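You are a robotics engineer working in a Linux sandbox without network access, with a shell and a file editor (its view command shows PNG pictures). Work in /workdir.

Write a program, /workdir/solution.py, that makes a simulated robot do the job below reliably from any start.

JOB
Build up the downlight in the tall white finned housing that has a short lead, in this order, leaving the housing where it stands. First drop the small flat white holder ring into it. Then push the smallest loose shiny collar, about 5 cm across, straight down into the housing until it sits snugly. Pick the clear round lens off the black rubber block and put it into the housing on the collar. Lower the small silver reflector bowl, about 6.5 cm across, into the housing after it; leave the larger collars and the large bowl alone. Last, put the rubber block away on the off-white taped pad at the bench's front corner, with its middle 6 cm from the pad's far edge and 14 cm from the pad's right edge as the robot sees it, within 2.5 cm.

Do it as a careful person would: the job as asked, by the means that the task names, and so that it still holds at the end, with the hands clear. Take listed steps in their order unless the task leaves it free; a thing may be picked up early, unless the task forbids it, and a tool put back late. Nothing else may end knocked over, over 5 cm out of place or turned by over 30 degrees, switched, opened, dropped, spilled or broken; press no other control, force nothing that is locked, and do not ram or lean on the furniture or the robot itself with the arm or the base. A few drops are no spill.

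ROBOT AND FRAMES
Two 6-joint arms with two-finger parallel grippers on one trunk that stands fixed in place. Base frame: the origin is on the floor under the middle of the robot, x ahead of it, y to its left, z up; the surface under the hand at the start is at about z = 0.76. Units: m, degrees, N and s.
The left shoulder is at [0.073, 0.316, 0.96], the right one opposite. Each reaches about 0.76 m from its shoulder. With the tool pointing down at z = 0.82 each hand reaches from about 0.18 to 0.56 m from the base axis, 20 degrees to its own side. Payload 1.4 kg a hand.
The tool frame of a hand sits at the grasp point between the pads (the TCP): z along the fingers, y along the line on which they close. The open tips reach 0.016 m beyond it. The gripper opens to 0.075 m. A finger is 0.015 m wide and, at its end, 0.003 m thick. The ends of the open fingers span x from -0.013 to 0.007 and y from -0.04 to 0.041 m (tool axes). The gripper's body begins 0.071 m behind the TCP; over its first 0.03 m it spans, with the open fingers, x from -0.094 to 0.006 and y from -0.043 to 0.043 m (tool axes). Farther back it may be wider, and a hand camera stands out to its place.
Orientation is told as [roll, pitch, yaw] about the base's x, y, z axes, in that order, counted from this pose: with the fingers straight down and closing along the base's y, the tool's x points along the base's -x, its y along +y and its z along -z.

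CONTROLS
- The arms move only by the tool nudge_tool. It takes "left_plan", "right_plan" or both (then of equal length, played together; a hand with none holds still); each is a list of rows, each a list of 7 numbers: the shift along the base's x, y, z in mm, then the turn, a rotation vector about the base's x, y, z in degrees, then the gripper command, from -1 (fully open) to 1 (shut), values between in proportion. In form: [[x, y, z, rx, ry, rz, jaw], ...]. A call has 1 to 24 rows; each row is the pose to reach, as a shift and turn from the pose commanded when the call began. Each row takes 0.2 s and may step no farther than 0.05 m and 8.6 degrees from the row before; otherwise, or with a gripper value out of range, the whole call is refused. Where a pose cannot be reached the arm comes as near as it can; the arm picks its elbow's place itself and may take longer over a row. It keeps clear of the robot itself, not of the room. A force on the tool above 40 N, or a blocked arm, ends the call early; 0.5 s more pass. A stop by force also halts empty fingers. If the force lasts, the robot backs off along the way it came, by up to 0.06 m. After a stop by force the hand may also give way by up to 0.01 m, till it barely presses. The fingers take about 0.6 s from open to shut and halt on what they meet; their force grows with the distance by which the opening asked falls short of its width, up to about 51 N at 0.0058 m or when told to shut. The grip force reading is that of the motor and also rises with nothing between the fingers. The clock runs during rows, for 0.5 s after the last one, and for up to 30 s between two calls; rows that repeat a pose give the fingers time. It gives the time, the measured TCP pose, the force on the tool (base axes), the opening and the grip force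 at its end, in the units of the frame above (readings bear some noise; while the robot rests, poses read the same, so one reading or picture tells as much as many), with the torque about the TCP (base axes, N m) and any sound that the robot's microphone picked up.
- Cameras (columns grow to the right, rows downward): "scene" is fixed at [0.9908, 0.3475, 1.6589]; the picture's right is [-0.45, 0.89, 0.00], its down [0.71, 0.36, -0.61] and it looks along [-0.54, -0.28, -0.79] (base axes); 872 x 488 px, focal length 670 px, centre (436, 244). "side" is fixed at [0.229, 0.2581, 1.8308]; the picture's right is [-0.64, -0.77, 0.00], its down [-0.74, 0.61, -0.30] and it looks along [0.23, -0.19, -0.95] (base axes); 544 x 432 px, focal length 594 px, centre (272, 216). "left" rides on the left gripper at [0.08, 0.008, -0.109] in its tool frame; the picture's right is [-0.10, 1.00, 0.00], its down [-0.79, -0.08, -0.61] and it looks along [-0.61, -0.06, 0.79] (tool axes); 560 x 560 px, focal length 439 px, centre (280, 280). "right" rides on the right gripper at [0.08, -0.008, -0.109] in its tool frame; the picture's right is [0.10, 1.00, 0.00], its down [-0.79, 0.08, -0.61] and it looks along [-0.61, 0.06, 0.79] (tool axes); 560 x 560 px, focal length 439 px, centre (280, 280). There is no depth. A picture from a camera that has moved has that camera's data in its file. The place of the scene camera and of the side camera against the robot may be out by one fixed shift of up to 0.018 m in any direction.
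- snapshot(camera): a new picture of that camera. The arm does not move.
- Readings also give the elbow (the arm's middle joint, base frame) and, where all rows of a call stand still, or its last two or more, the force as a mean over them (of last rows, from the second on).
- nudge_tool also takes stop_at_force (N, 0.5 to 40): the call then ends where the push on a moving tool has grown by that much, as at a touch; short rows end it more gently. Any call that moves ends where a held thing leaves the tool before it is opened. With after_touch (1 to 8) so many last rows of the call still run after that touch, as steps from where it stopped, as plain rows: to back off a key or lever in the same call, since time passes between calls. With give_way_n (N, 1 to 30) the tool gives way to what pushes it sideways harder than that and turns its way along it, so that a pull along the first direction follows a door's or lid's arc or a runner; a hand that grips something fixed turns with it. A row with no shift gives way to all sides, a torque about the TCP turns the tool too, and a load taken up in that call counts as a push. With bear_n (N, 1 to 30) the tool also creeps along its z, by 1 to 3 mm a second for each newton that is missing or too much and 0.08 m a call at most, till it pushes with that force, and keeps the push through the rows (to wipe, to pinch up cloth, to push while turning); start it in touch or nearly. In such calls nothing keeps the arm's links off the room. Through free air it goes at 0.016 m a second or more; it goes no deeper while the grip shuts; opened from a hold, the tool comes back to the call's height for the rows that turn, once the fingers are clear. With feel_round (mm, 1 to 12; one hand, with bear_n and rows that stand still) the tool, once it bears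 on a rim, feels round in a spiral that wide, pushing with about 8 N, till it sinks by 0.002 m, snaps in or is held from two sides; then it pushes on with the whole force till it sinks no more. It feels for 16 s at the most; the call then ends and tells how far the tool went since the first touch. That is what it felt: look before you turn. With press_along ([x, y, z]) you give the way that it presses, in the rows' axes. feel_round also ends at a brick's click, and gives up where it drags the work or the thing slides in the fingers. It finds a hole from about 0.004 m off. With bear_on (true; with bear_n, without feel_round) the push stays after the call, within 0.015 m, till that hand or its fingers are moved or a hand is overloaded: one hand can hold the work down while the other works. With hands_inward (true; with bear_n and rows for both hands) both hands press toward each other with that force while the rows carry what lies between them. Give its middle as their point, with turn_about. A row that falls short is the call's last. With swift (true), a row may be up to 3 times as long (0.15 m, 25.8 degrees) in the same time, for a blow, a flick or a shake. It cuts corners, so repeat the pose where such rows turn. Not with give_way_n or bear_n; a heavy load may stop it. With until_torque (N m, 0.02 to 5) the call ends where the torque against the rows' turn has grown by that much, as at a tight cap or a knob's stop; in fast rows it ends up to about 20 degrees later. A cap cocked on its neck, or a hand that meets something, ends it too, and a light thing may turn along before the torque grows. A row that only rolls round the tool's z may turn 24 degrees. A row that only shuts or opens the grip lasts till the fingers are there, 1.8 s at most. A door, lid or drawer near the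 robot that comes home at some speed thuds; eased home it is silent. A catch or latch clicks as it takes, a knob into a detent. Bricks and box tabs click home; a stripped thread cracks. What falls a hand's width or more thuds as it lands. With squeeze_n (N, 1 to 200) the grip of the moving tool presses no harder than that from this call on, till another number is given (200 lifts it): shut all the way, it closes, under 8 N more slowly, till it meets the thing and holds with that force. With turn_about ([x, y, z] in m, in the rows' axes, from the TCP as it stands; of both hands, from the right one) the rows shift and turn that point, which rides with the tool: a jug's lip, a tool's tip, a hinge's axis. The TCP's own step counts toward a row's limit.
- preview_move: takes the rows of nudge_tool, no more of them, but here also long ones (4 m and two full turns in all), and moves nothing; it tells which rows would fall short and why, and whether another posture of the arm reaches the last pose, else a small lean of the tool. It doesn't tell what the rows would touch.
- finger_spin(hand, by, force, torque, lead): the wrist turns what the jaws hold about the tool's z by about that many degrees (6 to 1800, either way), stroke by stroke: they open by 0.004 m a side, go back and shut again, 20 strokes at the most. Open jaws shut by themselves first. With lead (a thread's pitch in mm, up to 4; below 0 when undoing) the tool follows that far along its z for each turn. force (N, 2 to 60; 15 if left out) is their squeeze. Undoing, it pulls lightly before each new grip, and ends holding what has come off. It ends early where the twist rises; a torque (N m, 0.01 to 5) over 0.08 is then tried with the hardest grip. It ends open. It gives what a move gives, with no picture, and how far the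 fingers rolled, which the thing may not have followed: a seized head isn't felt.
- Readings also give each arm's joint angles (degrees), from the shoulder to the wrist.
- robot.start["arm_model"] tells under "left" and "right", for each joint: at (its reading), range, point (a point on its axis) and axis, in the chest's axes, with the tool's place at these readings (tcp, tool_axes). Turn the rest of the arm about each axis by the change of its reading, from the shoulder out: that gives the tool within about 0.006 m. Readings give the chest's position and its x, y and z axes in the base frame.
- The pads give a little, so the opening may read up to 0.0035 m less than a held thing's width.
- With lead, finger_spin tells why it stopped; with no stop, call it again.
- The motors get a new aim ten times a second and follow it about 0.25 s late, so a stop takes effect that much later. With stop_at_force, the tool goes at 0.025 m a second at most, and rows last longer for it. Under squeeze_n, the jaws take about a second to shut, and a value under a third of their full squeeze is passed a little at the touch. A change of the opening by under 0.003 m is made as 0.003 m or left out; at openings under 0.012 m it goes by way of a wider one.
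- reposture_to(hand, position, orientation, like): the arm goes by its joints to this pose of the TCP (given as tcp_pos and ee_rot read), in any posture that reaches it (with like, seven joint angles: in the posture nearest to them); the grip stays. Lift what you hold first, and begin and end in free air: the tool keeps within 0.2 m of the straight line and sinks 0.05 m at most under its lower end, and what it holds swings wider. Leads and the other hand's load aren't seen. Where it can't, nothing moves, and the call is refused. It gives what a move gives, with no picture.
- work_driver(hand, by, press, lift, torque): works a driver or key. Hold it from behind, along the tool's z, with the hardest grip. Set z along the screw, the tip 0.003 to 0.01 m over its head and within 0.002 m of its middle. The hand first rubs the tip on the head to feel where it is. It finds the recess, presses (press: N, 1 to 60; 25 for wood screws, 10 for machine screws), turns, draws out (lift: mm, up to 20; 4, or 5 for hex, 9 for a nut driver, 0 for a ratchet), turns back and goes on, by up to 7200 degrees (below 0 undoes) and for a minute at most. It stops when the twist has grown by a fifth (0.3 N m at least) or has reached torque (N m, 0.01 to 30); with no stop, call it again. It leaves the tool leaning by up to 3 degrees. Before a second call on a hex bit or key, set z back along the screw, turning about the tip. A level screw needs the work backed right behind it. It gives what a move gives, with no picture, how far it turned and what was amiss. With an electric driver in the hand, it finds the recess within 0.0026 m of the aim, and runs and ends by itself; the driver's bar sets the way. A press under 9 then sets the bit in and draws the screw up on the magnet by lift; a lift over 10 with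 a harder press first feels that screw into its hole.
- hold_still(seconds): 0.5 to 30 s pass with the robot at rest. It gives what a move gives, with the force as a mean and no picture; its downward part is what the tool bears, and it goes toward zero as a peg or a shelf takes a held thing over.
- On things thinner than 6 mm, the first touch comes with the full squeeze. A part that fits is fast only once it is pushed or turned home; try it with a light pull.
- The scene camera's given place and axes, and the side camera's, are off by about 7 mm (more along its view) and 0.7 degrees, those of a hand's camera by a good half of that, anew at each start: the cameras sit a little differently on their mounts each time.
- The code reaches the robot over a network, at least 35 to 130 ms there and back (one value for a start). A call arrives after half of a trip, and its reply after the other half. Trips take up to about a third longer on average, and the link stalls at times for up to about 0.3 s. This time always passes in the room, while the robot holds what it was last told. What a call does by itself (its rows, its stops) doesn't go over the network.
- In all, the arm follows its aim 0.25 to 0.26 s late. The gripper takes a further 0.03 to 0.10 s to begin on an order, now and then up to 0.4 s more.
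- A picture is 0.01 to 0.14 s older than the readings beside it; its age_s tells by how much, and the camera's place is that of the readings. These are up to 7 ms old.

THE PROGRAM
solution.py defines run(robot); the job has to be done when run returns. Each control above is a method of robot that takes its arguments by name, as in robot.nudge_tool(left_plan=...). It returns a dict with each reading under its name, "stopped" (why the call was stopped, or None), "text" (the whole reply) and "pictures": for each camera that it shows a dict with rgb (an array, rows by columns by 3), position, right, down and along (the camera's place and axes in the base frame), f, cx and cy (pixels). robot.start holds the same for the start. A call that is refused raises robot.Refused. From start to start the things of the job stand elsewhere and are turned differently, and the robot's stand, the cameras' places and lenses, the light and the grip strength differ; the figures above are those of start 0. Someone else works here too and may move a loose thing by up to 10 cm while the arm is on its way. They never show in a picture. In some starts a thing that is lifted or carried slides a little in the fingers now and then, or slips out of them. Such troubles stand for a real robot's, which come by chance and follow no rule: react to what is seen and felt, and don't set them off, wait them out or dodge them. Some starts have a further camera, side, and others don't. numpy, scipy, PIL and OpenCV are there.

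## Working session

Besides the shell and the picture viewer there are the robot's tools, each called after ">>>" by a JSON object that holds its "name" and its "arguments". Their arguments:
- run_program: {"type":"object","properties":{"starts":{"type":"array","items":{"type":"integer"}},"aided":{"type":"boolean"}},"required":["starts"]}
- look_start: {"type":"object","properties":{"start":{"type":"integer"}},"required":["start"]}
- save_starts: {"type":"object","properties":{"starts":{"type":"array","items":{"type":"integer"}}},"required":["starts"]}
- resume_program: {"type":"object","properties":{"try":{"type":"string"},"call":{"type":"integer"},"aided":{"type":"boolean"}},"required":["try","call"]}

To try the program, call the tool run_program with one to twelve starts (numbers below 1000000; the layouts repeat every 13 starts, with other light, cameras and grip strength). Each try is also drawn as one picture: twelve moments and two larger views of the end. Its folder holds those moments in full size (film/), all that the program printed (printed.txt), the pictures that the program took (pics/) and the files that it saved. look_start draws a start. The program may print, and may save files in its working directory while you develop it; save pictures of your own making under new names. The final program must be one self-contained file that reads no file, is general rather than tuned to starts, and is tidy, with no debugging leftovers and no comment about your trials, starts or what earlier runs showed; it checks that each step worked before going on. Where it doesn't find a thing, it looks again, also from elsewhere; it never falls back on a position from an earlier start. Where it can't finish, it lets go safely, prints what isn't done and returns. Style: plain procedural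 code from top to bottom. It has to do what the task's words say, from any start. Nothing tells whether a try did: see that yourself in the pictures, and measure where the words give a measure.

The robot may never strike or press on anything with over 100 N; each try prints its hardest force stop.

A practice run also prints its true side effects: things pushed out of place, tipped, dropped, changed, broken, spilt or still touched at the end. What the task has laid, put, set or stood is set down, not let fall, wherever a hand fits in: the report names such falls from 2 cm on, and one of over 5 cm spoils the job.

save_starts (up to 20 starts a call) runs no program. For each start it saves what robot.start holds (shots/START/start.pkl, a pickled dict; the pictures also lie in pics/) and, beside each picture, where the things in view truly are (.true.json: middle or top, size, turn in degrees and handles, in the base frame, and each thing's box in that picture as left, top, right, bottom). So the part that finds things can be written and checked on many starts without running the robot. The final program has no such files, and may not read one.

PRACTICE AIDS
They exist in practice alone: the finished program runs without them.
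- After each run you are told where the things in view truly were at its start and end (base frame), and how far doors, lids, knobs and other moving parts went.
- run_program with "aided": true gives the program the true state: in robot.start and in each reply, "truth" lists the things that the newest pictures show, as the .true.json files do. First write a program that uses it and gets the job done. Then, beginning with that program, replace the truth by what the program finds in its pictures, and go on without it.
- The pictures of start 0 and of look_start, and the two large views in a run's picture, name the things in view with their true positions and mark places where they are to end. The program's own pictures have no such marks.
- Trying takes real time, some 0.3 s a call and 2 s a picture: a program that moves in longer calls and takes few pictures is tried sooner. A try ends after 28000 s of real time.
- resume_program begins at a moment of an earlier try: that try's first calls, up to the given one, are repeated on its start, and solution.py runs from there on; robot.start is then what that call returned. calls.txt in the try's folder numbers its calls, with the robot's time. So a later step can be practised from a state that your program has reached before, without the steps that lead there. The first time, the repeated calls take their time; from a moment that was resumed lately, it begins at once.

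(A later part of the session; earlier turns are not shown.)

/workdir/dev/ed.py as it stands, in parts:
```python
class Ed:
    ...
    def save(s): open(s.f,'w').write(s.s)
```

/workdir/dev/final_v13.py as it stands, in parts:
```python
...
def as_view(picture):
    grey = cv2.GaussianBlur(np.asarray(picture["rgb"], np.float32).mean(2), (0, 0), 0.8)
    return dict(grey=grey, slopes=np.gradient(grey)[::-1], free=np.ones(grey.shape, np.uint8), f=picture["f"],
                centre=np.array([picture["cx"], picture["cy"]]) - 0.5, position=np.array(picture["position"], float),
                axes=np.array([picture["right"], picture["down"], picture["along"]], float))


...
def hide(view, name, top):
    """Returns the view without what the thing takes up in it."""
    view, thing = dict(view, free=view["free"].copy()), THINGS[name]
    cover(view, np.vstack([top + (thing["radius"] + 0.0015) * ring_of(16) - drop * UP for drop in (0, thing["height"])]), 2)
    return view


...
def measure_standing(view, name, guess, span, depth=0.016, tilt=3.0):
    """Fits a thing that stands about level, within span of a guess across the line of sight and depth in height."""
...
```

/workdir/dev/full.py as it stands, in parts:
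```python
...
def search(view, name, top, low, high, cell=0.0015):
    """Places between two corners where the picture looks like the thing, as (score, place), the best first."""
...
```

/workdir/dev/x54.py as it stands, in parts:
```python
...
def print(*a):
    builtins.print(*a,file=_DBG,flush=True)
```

View /workdir/runs/104_start1050/film.png

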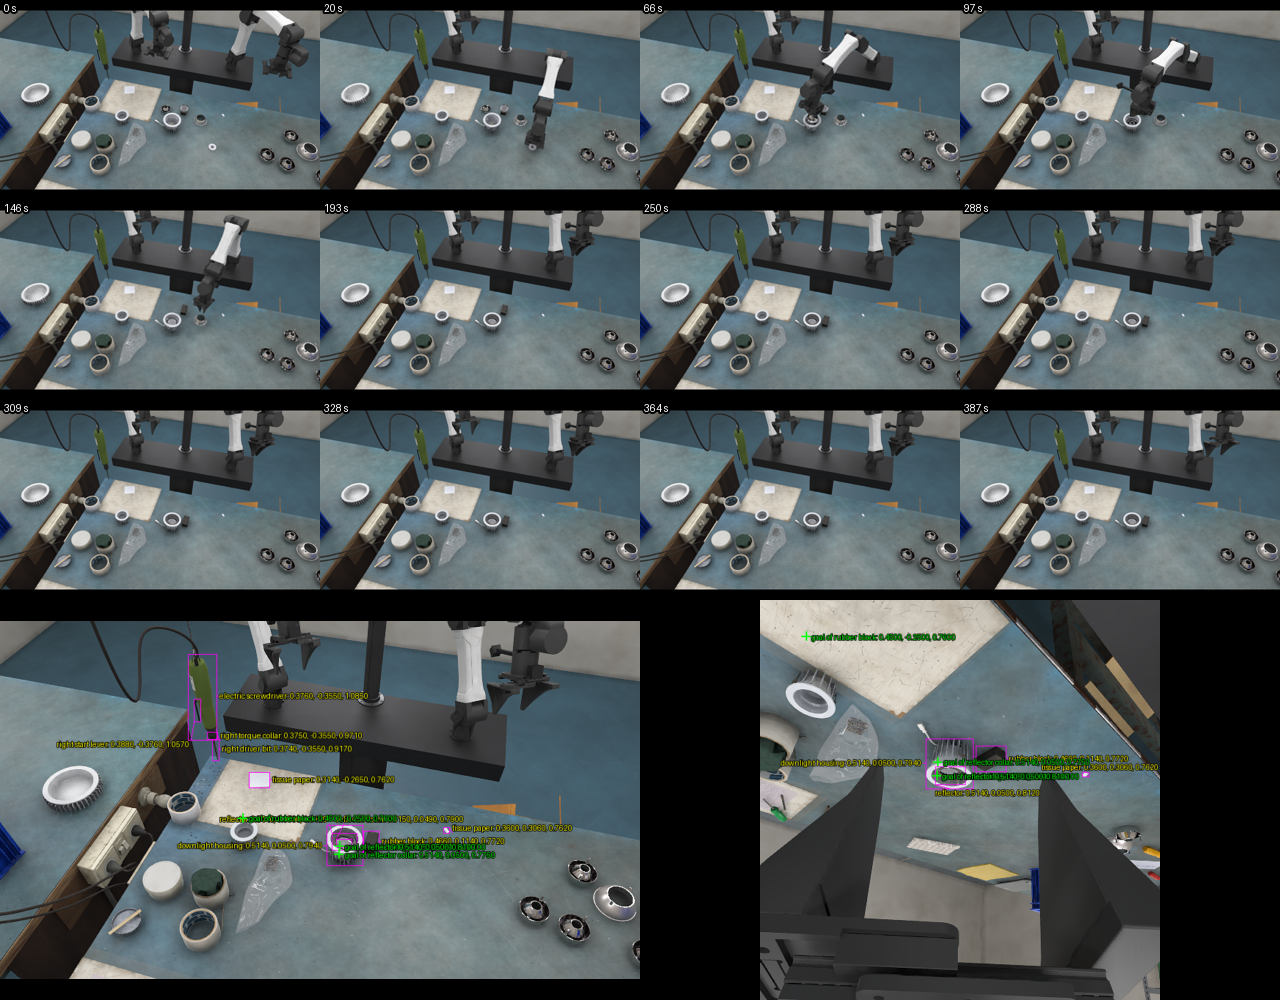

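```bash
cd /workdir; python3 -c "
from PIL import Image
ims=[Image.open('runs/104_start1050/pics/%s.png'%n) for n in ('446_right','450_right')]
m=Image.new('RGB',(1120,560))
for i,im in enumerate(ims): m.paste(im,(560*i,0))
m.save('/tmp/m.png')"; cat runs/104_start1050/pics/450_right.json; tail -40 runs/104_start1050/calls.txt | cut -c1-220
```

```text
{"position": [0.3269, 0.1298, 0.865], "right": [0.0686, 0.9956, -0.064], "down": [0.1836, 0.0505, 0.9817], "along": [0.9806, -0.0791, -0.1794], "f": 438.8, "cx": 280.0, "cy": 280.0, "age_s": 0.047}385 343.8 s reposture_to
386 345.1 s reposture_to
387 345.1 s snapshot
388 345.2 s snapshot
389 346.6 s snapshot
390 346.6 s snapshot
391 348.9 s reposture_to
392 350.0 s reposture_to
393 351.0 s reposture_to
394 351.1 s snapshot
395 353.1 s nudge_tool
396 354.2 s reposture_to
397 355.1 s reposture_to
398 355.1 s snapshot
399 358.0 s hold_still
400 358.9 s reposture_to
401 360.5 s nudge_tool
402 361.4 s reposture_to
403 362.6 s reposture_to
404 363.9 s reposture_to
405 364.2 s snapshot
406 364.2 s snapshot
407 365.8 s snapshot
408 365.8 s snapshot
409 368.2 s reposture_to
410 369.2 s reposture_to
411 370.3 s reposture_to
412 370.3 s snapshot
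413 372.3 s nudge_tool
414 373.4 s reposture_to
415 374.3 s reposture_to
416 374.4 s snapshot
417 377.4 s hold_still
418 378.4 s reposture_to
419 379.9 s nudge_tool
420 380.8 s reposture_to
421 382.1 s reposture_to
422 383.4 s reposture_to
423 384.9 s hold_still
424 386.6 s nudge_tool
```

View /tmp/m.png

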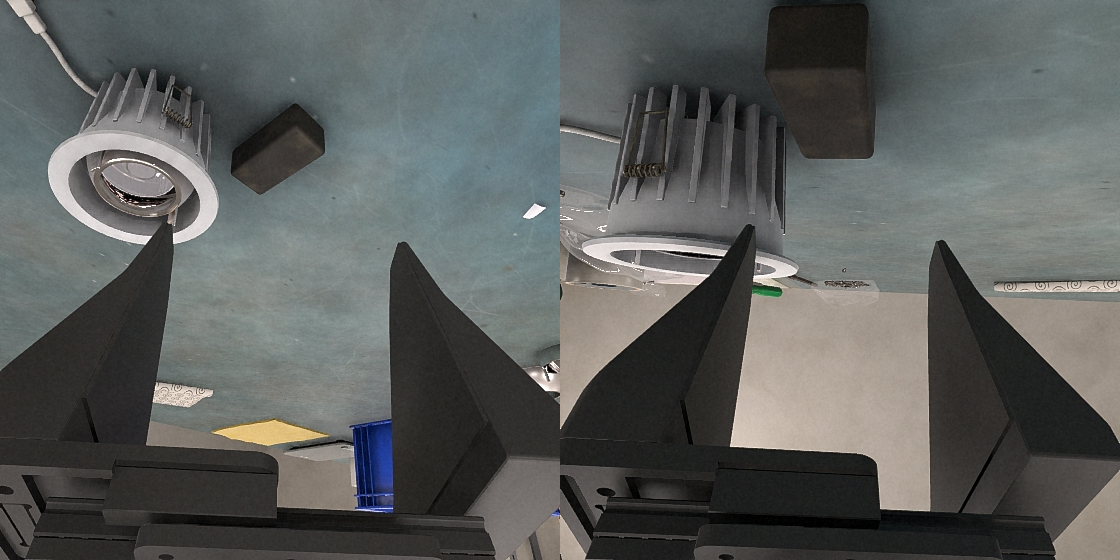

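```bash
cd /workdir; cat > dev/t60.py <<'EOF'
import sys, json; sys.path.insert(0,'dev')
import numpy as np, cv2
from PIL import Image
exec(open('dev/final_v13.py').read())
np.set_printoptions(precision=1,suppress=True)
def load(p):
    d=json.load(open(p+'.json')); d['rgb']=np.array(Image.open(p+'.png').convert('RGB')); return as_view(d)
for n in ('446','450','432','413'):
    v=load('runs/104_start1050/pics/%s_right'%n)
    top=np.array([0.466,0.114,0.784])
    for span in (0.025,0.04):
      for tilt in (4,):
        f=measure_standing(v,'block',top,span,tilt=tilt); print(n,span,f['top']*1e3,f['tilt'],f['yaw'],f['quality'])
        h=measure_standing(v,'housing',np.array([0.514,0.05,0.827]),0.03,tilt=4); print('  H',h['top']*1e3,h['tilt'],h['quality'])
        v2=hide(v,'housing',h['top'])
        f=measure_standing(v2,'block',top,span,tilt=tilt); print('  masked',f['top']*1e3,f['tilt'],f['yaw'],f['quality'])
EOF
python3 dev/t60.py
```

```text
446 0.025 [460.1 123.1 779.9] [1.4 0.8 0. ] 2.6403083023101077 1.0
  H [510.5  56.8 824.8] [1.  2.2 0. ] 0.8958333333333334
  masked [460.1 123.1 779.9] [1.4 0.8 0. ] 2.644292433266936 1.0
446 0.04 [460.1 123.1 779.9] [1.4 0.8 0. ] 2.6403083023101077 1.0
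  H [510.5  56.8 824.8] [1.  2.2 0. ] 0.8958333333333334
  masked [460.1 123.1 779.9] [1.4 0.8 0. ] 2.6403083023101077 1.0
450 0.025 [468.5 110.7 784.7] [-0.2  4.1  0. ] 2.829221678317268 0.6777777777777778
  H [520.8  47.4 825.6] [-0.3  2.9  0. ] 0.6805555555555556
  masked [471.4 110.1 782.4] [0.1 2.4 0. ] 3.8839577464260913 0.746268656716418
450 0.04 [468.6 110.7 784.6] [-0.2  4.   0. ] 2.848353378059468 0.6666666666666666
  H [520.8  47.4 825.6] [-0.3  2.9  0. ] 0.6805555555555556
  masked [471.4 110.1 782.4] [0.1 2.4 0. ] 3.8839577464260913 0.746268656716418
432 0.025 [468.  112.2 783.2] [0.1 3.4 0. ] 3.3225018023150237 0.6444444444444445
  H [524.   48.3 824.2] [-0.6  2.9  0. ] 0.5763888888888888
  masked [470.  111.8 781.8] [0.2 2.3 0. ] 3.9921377177023767 0.6865671641791045
432 0.04 [468.  112.2 783.2] [0.1 3.4 0. ] 3.3225018023150237 0.6444444444444445
  H [524.   48.3 824.2] [-0.6  2.9  0. ] 0.5763888888888888
  masked [470.  111.8 781.8] [0.2 2.3 0. ] 3.9921377177023767 0.6865671641791045
413 0.025 [467.1 112.1 784.6] [-0.   3.9  0. ] 3.1579496601630073 0.6444444444444445
  H [519.3  49.  825.5] [-0.3  2.9  0. ] 0.7152777777777778
  masked [471.3 111.2 781.2] [0.5 1.3 0. ] 4.697426516124657 0.6865671641791045
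413 0.04 [467.1 112.1 784.6] [-0.   3.9  0. ] 3.1579496601630073 0.6444444444444445
  H [519.3  49.  825.5] [-0.3  2.9  0. ] 0.7152777777777778
  masked [471.3 111.2 781.2] [0.5 1.3 0. ] 4.697426516124657 0.6865671641791045
```

```bash
cd /workdir; cat dev/t57.py | head -40; echo ------; cat dev/t58.py | head -40; echo -----; cat dev/x54.py; for r in runs/107_*; do echo $r; grep -c "left the tool" $r/dbg.txt; done; grep -h -B3 -A6 "STOPPED" runs/107_start17/dbg.txt | cut -c1-190 | head -70
```

```text
import re,glob,collections,numpy as np
S=collections.defaultdict(list)
for d in sorted(glob.glob('/workdir/runs/*_start*/dbg.txt')):
    run=d.split('/')[-2]; T=open(d).read(); 
    for seg in T.split('> take [')[1:]:
        name=seg.split("'")[1]; seg=re.split(r'> let_go|> look_inside|> locate',seg)[0]
        g=re.findall(r'gap>(?:0\.0|41\.0) tip \[([^]]*)\] F \[([^]]*)\] gap ([\d.]+)/(\d+)',seg)
        if not g: continue
        lost='left the tool' in seg or 'no longer' in seg or 'sits badly' in seg
        stage='ok' if not lost else 'lift' if 'raised take' in seg else 'carry'
        S[name].append((run,stage,float(g[0][2]),int(g[0][3])))
for n,v in S.items():
    print(n,collections.Counter(x[1] for x in v))
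per=collections.defaultdict(list)
for n,v in S.items():
    for r,s,g,f in v: per[r].append(n[:3]+':'+s[0]+('(%.1f/%d)'%(g,f) if s!='ok' else ''))
for r,v in sorted(per.items()):
    if any(':l' in x for x in v): print(r,' '.join(v))
v=S['ring']; print('ring ok gap/force',np.percentile([x[2] for x in v if x[1]=='ok'],[5,50,95]),np.percentile([x[3] for x in v if x[1]=='ok'],[5,50,95]))
------
import re,glob,numpy as np
num=lambda s:np.array([float(x) for x in re.findall(r'-?\d+\.?\d*',s)])
R=[];K=[]
for d in sorted(glob.glob('/workdir/runs/*_start*/dbg.txt')):
    run=d.split('/')[-2]; T=open(d).read()
    if int(run[:3])<40 or run[:3]=='064': continue
    for seg in T.split("> take ['ring'")[1:]:
        seg=re.split(r'> let_go|> look_inside|> locate',seg)[0]
        m=re.search(r'gap>0\.0 tip \[([^]]*)\] F \[([^]]*)\] gap ([\d.]+)/(\d+)',seg)
        if not m: continue
        c=re.findall(r'confirm ring \[([^]]*)\].*err \[([^]]*)\]',seg[:m.start()])
        if not c: continue
        lost='left the tool' in seg or 'no longer' in seg or 'sits badly' in seg
        st=0 if not lost else 1 if 'raised take' in seg else 2
        tip,top,err=num(m[1]),num(c[-1][0]),num(c[-1][1])
        u=top[:2]-[73,316]; u/=np.linalg.norm(u)
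        R.append((st,float(m[3]),int(m[4]),tip[2]-top[2],(tip-top)[:2]@u,err[2],num(m[2])[2],int(num(seg[:8])[0]))); K.append(run)
R=np.array(R); np.set_printoptions(precision=1,suppress=True,linewidth=200)
print('st gap force dz du errz Fz tilt')
for s in range(3): print(s,(R[:,0]==s).sum(),'mean',R[R[:,0]==s].mean(0),'sd',R[R[:,0]==s].std(0))
for k,r in zip(K,R):
    if r[0] or r[1]<36.5: print(k,r)
-----

_settle=settle
def settle(arm,tip,within,tries=4):
    r=_settle(arm,tip,within,tries)
    if _R.get('touch') and tip[2]<_R['top']-0.002:
        touch_down(arm,tip[2]-0.005)
    return r
def _run(robot):
    left, right = new_arm(robot, "left"), new_arm(robot, "right"); arm=left; P=builtins.print
    left["inward"], right["inward"] = -1, 1
    site = dict(robot=robot, left=left, right=right, places={}, aside=np.zeros(3),loose=["housing", "ring", "reflector", "lens", "collar"],
                hands={name: ["left"] for name in THINGS},shifts={camera: np.zeros(3) for camera in ("scene", "side") if camera in robot.start["pictures"]})
    if tip_pose(right)[0][1] > -0.25: rest(right, joint_angles(right)[0])
    register(site,locate(left, site, "housing")['top'])
    V=dict(A=(0.0045,0.0,False),B=(0.0045,0.0015,True),C=(0.0065,0.0015,False)); out={k:[] for k in V}
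    home=None
    for k in range(18):
        v='ABC'[k%3]; d,a,_R['touch']=V[v]; THINGS['ring']['grip']=(d,)+THINGS['ring']['grip'][1:]; THINGS['ring']['ahead']=a
        stage='t'; gap=0
        try:
            found=locate(arm,site,'ring')
            if not found: P('not found'); break
            if home is None: home=found['top']
            _R['top']=found['top'][2]; print('  VARIANT',v)
            take(arm,site,'ring',found,max(least_tilt(arm,site['places']['housing']),least_tilt(arm,found['top'])))
            _R['touch']=False
            gap=reading(arm,'finger_gap')*1e3; stage='c'; rot=tip_pose(arm)[1]
            rise(arm); t=tip_pose(arm)[0]; move(arm,t+[-.03,.05,0],rot); move(arm,t+[-.05,.09,0],rot); move(arm,t,rot)
            stage='s'; set_down(arm,home,rot); out[v].append('%.1f'%gap)
        except (RuntimeError,robot.Refused) as t:
            out[v].append('%s%.1f:%s'%(stage,gap,'LOST' if 'left the' in str(t) or 'no longer' in str(t) else str(t)[4:16].replace(' ','_'))); _R['touch']=False; let_go(arm)
    for v in V: P(v,' '.join(out[v]))
import re
_p0=print
def print(*a):
    builtins.print(*a,file=_DBG,flush=True)
runs/107_start1052
14
runs/107_start135
2
runs/107_start17
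8
runs/107_start178
12
runs/107_start25
9
runs/107_start273
4
runs/107_start29
11
runs/107_start33
8
      . 25 move<take tip [548.8 351.9 777.1] F [ 2.6  0.7 -3.8] gap 36.5/15  H [626 158 794] t0 rin-H [-77 196] bot 775 t1
   [4] see_load ring [548.1 352.1 780.3] d [-0.1  0.5 -0.1] tilt [-0.9  0.9]  q 0.88 err [-0.9 -1.9  2.3]
      . 27 move<rise tip [551.8 352.2 883.4] F [-0.3  0.6 -1.8] gap 36.5/14  H [626 158 794] t0 rin-H [-73 196] bot 882 t1
  STOPPED reposture_to stopped (left hand): the held thing left the tool; the commanded pose is now the measured one 
  SOUND heard: thud
      . 28 move<_run tip [521.6 403.3 881.3] F [-3.8 -0.7 -1.4] gap 25.3/0  H [626 158 794] t0 rin-H [-24 372] bot 760 t176
> let_go [] t=24.3 call=28
      . 31 gap>75.0 tip [521.8 403.6 881.5] F [ 0.7  0.2 -0.5] gap 75.0/0  H [626 158 794] t0 rin-H [-24 373] bot 760 t180
> locate ['ring'] t=29.3 call=31
      . 34 move<travel tip [522.9 509.9 890.9] F [-10.1  -3.9  -2.7] gap 75.0/0  H [626 158 794] t0 rin-H [-24 373] bot 760 t180
--
      . 56 move<_run tip [610.3 523.8 886.8] F [9.6 2.7 0.8] gap 37.0/15  H [626 158 794] t0 rin-H [-16 363] bot 883 t179
> set_down [] t=53.4 call=56
      . 57 travel<set_down tip [592.6 467.4 882.8] F [12.9  4.8  1. ] gap 37.0/15  H [626 158 794] t0 rin-H [-36 310] bot 879 t179
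  STOPPED reposture_to stopped (left hand): the held thing left the tool; the commanded pose is now the measured one 
  SOUND heard: thud
      . 58 travel<set_down tip [572.  414.3 878.9] F [-9.  -2.3 -2.6] gap 25.3/0  H [626 158 794] t0 rin-H [-49 271] bot 760 t180
< raised set_down RuntimeError('stopped (left hand): the held thing left the tool; the commanded pose is now the measured one')
> let_go [] t=55.9 call=58
      . 61 gap>75.0 tip [572.2 414.5 879.3] F [-3.7 -0.7 -0.9] gap 75.0/0  H [626 158 794] t0 rin-H [-49 271] bot 760 t180
> locate ['ring'] t=60.9 call=61
--
      . 260 move<rise tip [553.2 356.7 881.6] F [-1.  -0.6 -2.6] gap 37.0/10  H [626 158 794] t0 rin-H [-73 199] bot 880 t179
      . 261 move<_run tip [518.8 406.3 876.4] F [8.5 2.1 0.6] gap 37.0/10  H [626 158 794] t0 rin-H [-108  250] bot 874 t178
      . 262 move<_run tip [503.2 447.1 879.8] F [ 8.9  2.9 -0.7] gap 37.0/10  H [626 158 794] t0 rin-H [-123  289] bot 878 t179
  STOPPED reposture_to stopped (left hand): the held thing left the tool; the commanded pose is now the measured one 
  SOUND heard: thud
      . 263 move<_run tip [556.3 353.6 883.5] F [ 1.4 -0.4  2.8] gap 26.2/0  H [626 158 794] t0 rin-H [-56 183] bot 760 t180
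> let_go [] t=239.5 call=263
      . 266 gap>75.0 tip [556.3 353.5 883.5] F [ 0.3 -0.2  0.5] gap 74.9/0  H [626 158 794] t0 rin-H [-56 183] bot 760 t180
> locate ['ring'] t=244.5 call=266
      . 269 move<travel tip [507.6 344.1 904.5] F [-5.1 -0.6 -2.1] gap 74.9/0  H [626 158 794] t0 rin-H [-56 183] bot 760 t180
--
      . 315 move<take tip [546.1 354.3 775.5] F [-0.7  0.2 -4.1] gap 37.0/10  H [626 158 794] t0 rin-H [-81 198] bot 773 t179
   [46] see_load ring [545.6 354.  777.7] d [ 0.  -0.5 -1.6] tilt [0.  0.5]  q 0.80 err [ 0.6 -2.   1.7]
      . 317 move<rise tip [548.6 354.5 882.4] F [-5.4 -1.3 -2.7] gap 37.0/9  H [626 158 794] t0 rin-H [-78 198] bot 881 t180
  STOPPED reposture_to stopped (left hand): the held thing left the tool; the commanded pose is now the measured one 
  SOUND heard: thud
      . 318 move<_run tip [519.5 405.2 880.1] F [-4.7 -2.4 -1.3] gap 26.4/0  H [626 158 794] t0 rin-H [-109  252] bot 760 t180
> let_go [] t=292.1 call=318
      . 321 gap>75.0 tip [519.6 405.  880.2] F [-0.1 -0.2  0.2] gap 74.7/0  H [626 158 794] t0 rin-H [-109  252] bot 760 t180
> locate ['ring'] t=297.1 call=321
      . 324 move<travel tip [467.5 407.8 909.1] F [-6.8 -2.5 -1.7] gap 74.7/0  H [626 158 794] t0 rin-H [-109  252] bot 760 t180
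--
   [58] confirm ring [550.2 355.7 764.3] d [ 3.  -5.2 -1.3] tilt [0.1 0.1]  q 1.00 err [-0.8 -1.3  1.3]
      . 410 move<take tip [548.7 355.5 775.5] F [-0.3  0.8  3.5] gap 51.8/0  H [626 158 794] t0 rin-H [-75 199] bot 760 t180
   [59] confirm ring [549.9 355.5 763.3] d [-0.4 -0.  -1. ] tilt [-0.1  0. ]  q 1.00 err [-1.1 -1.5  0.3]
  STOPPED reposture_to stopped (left hand): the force on the tool passed its limit at 40 N (the readings are from after the stop); the commanded pose is now the measured one 
      . 412 move<take tip [547.5 355.5 760.7] F [0.4 0.2 1. ] gap 51.8/0  H [626 158 794] t0 rin-H [-75 199] bot 760 t180
< raised take RuntimeError('stopped (left hand): the force on the tool passed its limit at 40 N (the readings are from after the stop); the commanded pose is now the measured one')
> let_go [] t=377.7 call=412
      . 414 move<rise tip [550.7 356.  884.1] F [-1.3 -0.8 -1.5] gap 51.8/0  H [626 158 794] t0 rin-H [-75 199] bot 760 t180
      . 415 gap>75.0 tip [549.7 355.9 883.6] F [ 0.3  0.2 -0.2] gap 74.9/0  H [626 158 794] t0 rin-H [-75 199] bot 760 t180
> locate ['ring'] t=381.9 call=415
--
      . 435 move<_run tip [500.2 444.9 878.7] F [6.2 2.1 1.2] gap 37.0/16  H [626 158 794] t0 rin-H [-127  288] bot 877 t179
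      . 436 move<_run tip [549.2 350.7 878.7] F [-8.  -1.2 -1.9] gap 34.2/0  H [626 158 794] t0 rin-H [-77 190] bot 816 t167
> set_down [] t=401.9 call=436
  STOPPED reposture_to stopped (left hand): the held thing left the tool; the commanded pose is now the measured one 
  SOUND heard: thud
      . 437 move<travel tip [548.8 351.  878.7] F [1.9 1.  1.3] gap 23.8/0  H [626 158 794] t0 rin-H [-75 190] bot 760 t180
< raised set_down RuntimeError('stopped (left hand): the held thing left the tool; the commanded pose is now the measured one')
> let_go [] t=402.6 call=437
      . 440 gap>75.0 tip [548.8 351.2 878.6] F [0.  0.  0.3] gap 74.9/0  H [626 158 794] t0 rin-H [-75 190] bot 760 t180
> locate ['ring'] t=407.6 call=440
--
      . 528 move<take tip [546.  354.3 776.5] F [ 0.1  0.7 -3.4] gap 37.0/15  H [626 158 794] t0 rin-H [-81 197] bot 775 t179
   [77] see_load ring [544.1 354.1 779.3] d [ 0.  -0.5  0.1] tilt [0.  0.8]  q 0.83 err [-0.9 -0.9  1.3]
      . 530 move<rise tip [548.  354.5 880.7] F [-1.8 -0.5 -1.3] gap 34.2/0  H [626 158 794] t0 rin-H [-74 198] bot 779 t124
  STOPPED reposture_to stopped (left hand): the held thing left the tool; the commanded pose is now the measured one 
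```

```bash
cd /workdir; cat > dev/t61.py <<'EOF'
import re,glob,numpy as np
num=lambda s:np.array([float(x) for x in re.findall(r'-?\d+\.?\d*',s)])
rows=[]
for d in sorted(glob.glob('/workdir/runs/*_start*/dbg.txt')):
    run=d.split('/')[-2]; L=open(d).read().split('\n')
    if int(run[:3])<30: continue
    st=[]
    for i,l in enumerate(L):
        m=re.search(r'\. (\d+) (\S+) tip \[([^]]*)\].*H \[([^]]*)\] t\S+ rin-H \[([^]]*)\] bot (\d+) t(\d+)',l)
        if m: st.append((i,m[2],num(m[3]),num(m[4]),num(m[5]),int(m[6]),int(m[7])))
    lg=[i for i,l in enumerate(L) if l.startswith('> let_go')]
    for i in lg:
        if not any(('ring' in x or 'left the tool' in x) and 'raised' in x or 'left the tool' in x for x in L[max(0,i-6):i]): continue
        before=[s for s in st if s[0]<i and s[0]>i-25]; after=[s for s in st if i<s[0]<i+12]
        held=[s for s in before if s[5]>765]
        if not before or not after or not held: continue
        h=held[-1]; a=after[-1]; b=before[-1]
        rows.append((run,b[1],int(b[2][2]-760),np.hypot(*(b[2][:2]-b[3][:2])),np.hypot(*(a[4]+a[3][:2]-b[2][:2])),np.hypot(*a[4]),a[5],a[6]))
for r in rows: print('%s %-22s h%3d fromH %3.0f went %3.0f nowH %3.0f bot %d t%d'%r)
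EOF
python3 dev/t61.py | awk '{print}' | cut -c1-100 | sort -k3,3 | head -150
```

```text
064_start127 move<take              h 14 fromH 230 went  50 nowH 217 bot 760 t0
064_start135 move<_run              h 25 fromH 307 went   2 nowH 306 bot 760 t0
064_start135 move<_run              h 26 fromH 331 went   7 nowH 326 bot 760 t0
064_start135 move<_run              h 27 fromH 359 went   7 nowH 352 bot 760 t0
064_start135 move<take              h 21 fromH 311 went   6 nowH 307 bot 760 t0
107_start1052 move<rise              h 19 fromH 261 went   9 nowH 262 bot 760 t0
107_start273 move<take              h 20 fromH 175 went   2 nowH 173 bot 760 t0
107_start178 move<_run              h111 fromH 151 went  47 nowH 156 bot 760 t180
107_start178 move<_run              h113 fromH 247 went   2 nowH 248 bot 760 t180
107_start178 move<_run              h115 fromH 152 went  10 nowH 159 bot 760 t0
107_start1052 move<_run              h116 fromH 264 went  25 nowH 243 bot 760 t0
107_start25 move<rise              h117 fromH 266 went 120 nowH 308 bot 760 t0
107_start1052 move<_run              h118 fromH 250 went 269 nowH 350 bot 0 t180
107_start1052 move<rise              h118 fromH 261 went   8 nowH 255 bot 760 t0
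107_start25 move<_run              h118 fromH 374 went  26 nowH 391 bot 760 t180
107_start1052 move<_run              h119 fromH 255 went  39 nowH 221 bot 760 t180
107_start135 move<_run              h119 fromH 375 went  14 nowH 361 bot 760 t0
107_start178 move<rise              h119 fromH 159 went  47 nowH 186 bot 760 t0
107_start25 move<_run              h119 fromH 263 went  13 nowH 256 bot 760 t180
059_start113 move<rise              h120 fromH 111 went   8 nowH 108 bot 760 t0
107_start17 move<_run              h120 fromH 212 went  72 nowH 271 bot 760 t0
107_start17 move<_run              h120 fromH 269 went   5 nowH 275 bot 760 t180
107_start273 move<_run              h120 fromH 168 went 653 nowH 734 bot 0 t0
107_start29 move<_run              h120 fromH 273 went  78 nowH 340 bot 760 t0
107_start33 move<_run              h120 fromH 158 went   2 nowH 156 bot 760 t180
107_start33 move<_run              h120 fromH 169 went 100 nowH 169 bot 760 t180
107_start33 move<_run              h120 fromH 172 went  32 nowH 202 bot 760 t180
107_start17 move<_run              h121 fromH 267 went 151 nowH 374 bot 760 t180
107_start178 move<rise              h121 fromH 158 went  35 nowH 133 bot 760 t0
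107_start29 move<_run              h121 fromH 268 went  41 nowH 306 bot 760 t180
107_start33 move<_run              h121 fromH 255 went  11 nowH 263 bot 760 t180
107_start135 move<rise              h122 fromH 312 went  77 nowH 235 bot 760 t0
107_start273 move<_run              h122 fromH 173 went   2 nowH 172 bot 760 t0
107_start17 move<_run              h123 fromH 208 went  19 nowH 191 bot 760 t180
107_start33 move<rise              h123 fromH 151 went   6 nowH 155 bot 760 t180
053_start111 move<rise              h124 fromH 168 went  51 nowH 129 bot 760 t180
107_start178 move<rise              h124 fromH 137 went  24 nowH 161 bot 760 t0
100_start241 trim<settle            h 32 fromH   3 went  10 nowH   7 bot 776 t0
107_start1052 move<travel            h 39 fromH 266 went   5 nowH 262 bot 760 t0
107_start1052 move<travel            h 40 fromH 264 went   5 nowH 260 bot 760 t0
107_start178 move<travel            h 35 fromH 156 went  18 nowH 138 bot 760 t0
107_start178 move<travel            h 37 fromH 155 went   2 nowH 155 bot 760 t0
107_start178 move<travel            h 42 fromH 157 went   9 nowH 158 bot 760 t0
107_start29 move<travel            h 43 fromH 270 went   4 nowH 266 bot 760 t0
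107_start29 move<travel            h 46 fromH 277 went   6 nowH 278 bot 760 t0
107_start33 move<travel            h 41 fromH 161 went   3 nowH 164 bot 760 t0
084_start175 move<travel            h104 fromH   2 went   6 nowH   5 bot 776 t0
101_start251 move<travel            h109 fromH   3 went  13 nowH  14 bot 776 t180
107_start178 move<travel            h113 fromH 156 went  14 nowH 142 bot 760 t0
043_start16 move<travel            h114 fromH   6 went  13 nowH  14 bot 776 t0
043_start28 move<travel            h114 fromH   5 went  88 nowH  93 bot 760 t180
035_start18 move<travel            h116 fromH  76 went  29 nowH  94 bot 760 t0
107_start17 move<travel            h118 fromH 208 went   4 nowH 204 bot 760 t180
107_start1052 move<travel            h119 fromH 221 went  62 nowH 249 bot 760 t180
063_start109 trim<line_up           h 79 fromH   4 went  10 nowH  11 bot 776 t0
063_start119 travel<line_up         h117 fromH  59 went   8 nowH  52 bot 756 t45
084_start170 travel<line_up         h117 fromH 126 went  24 nowH 148 bot 760 t0
084_start174 travel<line_up         h118 fromH 124 went  15 nowH 110 bot 760 t0
090_start1028 travel<line_up         h118 fromH 128 went  11 nowH 120 bot 760 t0
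035_start22 travel<line_up         h120 fromH 105 went  27 nowH  80 bot 760 t0
050_start29 travel<line_up         h123 fromH 264 went  10 nowH 272 bot 760 t0
107_start29 trim<touch_down        h 10 fromH 275 went   6 nowH 268 bot 760 t0
107_start29 trim<touch_down        h 11 fromH 272 went   5 nowH 270 bot 760 t0
107_start17 travel<set_down        h118 fromH 262 went  16 nowH 275 bot 760 t180
107_start33 travel<set_down        h118 fromH 211 went  11 nowH 218 bot 760 t180
```

```bash
cd /workdir; python3 dev/t57.py | head -6; cat > dev/t62.py <<'EOF'
import re,glob,numpy as np
num=lambda s:np.array([float(x) for x in re.findall(r'-?\d+\.?\d*',s)])
rows=[]
for d in sorted(glob.glob('/workdir/runs/*_start*/dbg.txt')):
    run=d.split('/')[-2]; L=open(d).read().split('\n')
    if int(run[:3])<30: continue
    st=[]
    for i,l in enumerate(L):
        m=re.search(r'\. (\d+) (\S+) tip \[([^]]*)\].*H \[([^]]*)\] t\S+ (\w+)-H \[([^]]*)\] bot (\d+) t(\d+)',l)
        if m: st.append((i,m[2],num(m[3]),num(m[4]),num(m[6]),int(m[7]),int(m[8]),m[5]))
    lg=[i for i,l in enumerate(L) if l.startswith('> let_go')]
    for i in lg:
        if not any('no longer' in x or 'sits badly' in x or 'left the tool' in x for x in L[max(0,i-6):i]): continue
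        before=[s for s in st if s[0]<i and s[0]>i-25]; after=[s for s in st if i<s[0]<i+12]
        if not before or not after: continue
        a=after[-1]; b=before[-1]
        if b[7]=='rin': continue
        rows.append((b[7],run,b[1],int(b[2][2]-760),np.hypot(*(b[2][:2]-b[3][:2])),np.hypot(*(a[4]+a[3][:2]-b[2][:2])),np.hypot(*a[4]),a[5],a[6]))
for r in sorted(rows): print('%s %s %-22s h%3d fromH %3.0f went %3.0f nowH %3.0f bot %d t%d'%r)
EOF
python3 dev/t62.py; cat runs/*_start1[0-9][0-9][0-9]/printed.txt | cut -c1-70 | sort | uniq -c | sort -rn | head -30
```

```text
ring Counter({'ok': 311, 'carry': 64, 'lift': 18})
collar Counter({'ok': 1261, 'carry': 12, 'lift': 7})
lens Counter({'ok': 134, 'carry': 8})
block Counter({'ok': 116, 'carry': 4})
reflector Counter({'ok': 131, 'carry': 6, 'lift': 2})
031_start25 rin:l(36.1/11) rin:l(36.1/14) rin:o rin:o col:o len:o blo:o ref:o
col 059_start111 travel<line_up         h120 fromH 191 went   3 nowH 188 bot 760 t0
col 080_start164 move<_run              h 27 fromH 180 went   9 nowH 171 bot 760 t0
col 080_start164 move<_run              h 28 fromH 172 went   7 nowH 165 bot 760 t0
col 080_start164 move<_run              h 28 fromH 177 went  12 nowH 166 bot 760 t0
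col 080_start164 move<_run              h 30 fromH 177 went  11 nowH 169 bot 760 t0
col 080_start164 move<_run              h 32 fromH 178 went  10 nowH 168 bot 760 t0
col 080_start164 move<_run              h 32 fromH 180 went   9 nowH 171 bot 760 t0
col 080_start164 move<_run              h 33 fromH 178 went   9 nowH 169 bot 760 t0
col 080_start164 move<_run              h 35 fromH 174 went   8 nowH 166 bot 760 t0
col 080_start164 move<_run              h 38 fromH 181 went   9 nowH 173 bot 760 t0
col 085_start182 move<take              h 35 fromH 131 went   1 nowH 132 bot 766 t1
col 085_start195 move<take              h 26 fromH 132 went   1 nowH 133 bot 761 t1
col 085_start195 move<take              h 31 fromH 133 went   3 nowH 132 bot 763 t1
col 087_start185 run<<module>           h 50 fromH 151 went   5 nowH 150 bot 760 t0
col 088_start172 travel<run             h116 fromH 133 went  10 nowH 123 bot 760 t0
col 088_start185 move<run               h 38 fromH 245 went   8 nowH 240 bot 760 t4
col 088_start185 run<<module>           h 51 fromH 241 went   3 nowH 239 bot 760 t0
col 088_start198 move<take              h 29 fromH 264 went   8 nowH 264 bot 761 t1
col 088_start198 move<take              h 30 fromH 267 went   6 nowH 269 bot 760 t0
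col 088_start198 move<take              h 33 fromH 266 went   1 nowH 266 bot 760 t1
col 088_start211 move<travel            h116 fromH 269 went  10 nowH 261 bot 760 t4
col 097_start195 trim<settle            h 48 fromH   5 went   7 nowH   2 bot 776 t0
col 097_start198 trim<centre_collar     h 48 fromH   7 went   8 nowH   5 bot 776 t0
col 097_start198 trim<centre_collar     h 50 fromH   3 went   6 nowH   5 bot 776 t0
col 097_start198 trim<settle            h 48 fromH   5 went   8 nowH   6 bot 776 t0
col 097_start199 trim<settle            h 43 fromH   8 went   7 nowH   7 bot 776 t0
col 097_start201 trim<settle            h 50 fromH  11 went   7 nowH   7 bot 776 t0
col 097_start214 trim<settle            h 49 fromH   7 went   8 nowH   7 bot 776 t0
col 100_start228 trim<line_up           h 97 fromH   4 went 192 nowH 195 bot 779 t3
col 101_start244 move<take              h 45 fromH 123 went   5 nowH 120 bot 765 t3
len 063_start109 trim<line_up           h 75 fromH   3 went 218 nowH 221 bot 807 t2
ref 046_start39 move<take              h 46 fromH 219 went   2 nowH 218 bot 760 t0
ref 053_start102 move<take              h 51 fromH 182 went   3 nowH 182 bot 760 t0
ref 060_start109 move<travel            h108 fromH   3 went 231 nowH 228 bot 774 t9
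ref 061_start34 move<travel            h112 fromH   7 went 192 nowH 188 bot 776 t1
     59 done
     15 block: the block is not to be seen under the hand
     10 ring: stopped (left hand): the held thing left the tool; the commanded
      4 reflector: the reflector would not go into the housing
      4 reflector: the reflector is not to be seen under the hand
      3 ring: the ring is not to be seen under the hand
      3 downlight housing [0.593, 0.011, 0.794] 0 [0.76, 0.828]
      3 Traceback (most recent call last):
      3   File "<frozen runpy>", line 88, in _run_code
      3   File "<frozen runpy>", line 203, in _run_module_as_main
      2 reflector collar [0.597, 0.007, 0.79] 0 [0.776, 0.804]
      2 reflector [0.592, 0.01, 0.817] 0 [0.8, 0.833]
      2 not done: block
      2 downlight housing [0.597, 0.033, 0.794] 0 [0.76, 0.828]
      2 block: stopped (left hand): the held thing left the tool; the commande
      2 KeyError: 'left_tcp_pos'
      2   File "solution.py", line 4, in run
      2     print("tcp", r["left_tcp_pos"], "gap", r["left_finger_gap"], "F", 
      2                  ~^^^^^^^^^^^^^^^^
      1 tcp [0.6192, 0.0441, 0.9354] [-28.0, 7.4, 78.9] gap 0.0
      1 tcp [0.5941, 0.0293, 0.8382] [0.4, -34.6, -27.0] gap 0.051
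      1 tcp [0.5875, 0.0057, 0.8406] [-1.9, -35.5, -28.2] F [7.7, -5.1, 0.8] g
      1 tcp [0.5873, 0.0058, 0.8402] [-1.8, -35.5, -28.2] F [0.4, -1.1, 0.1] g
      1 tcp [0.5872, 0.0064, 0.8394] [-2.0, -35.4, -28.1] F [-13.0, 6.6, 0.3] 
      1 stopped: it found no way there; nothing moved
      1 ring: the ring sits badly in the fingers
      1 reflector: the reflector is no longer in the fingers
      1 reflector collar [0.595, 0.034, 0.824] 1 [0.809, 0.838]
```

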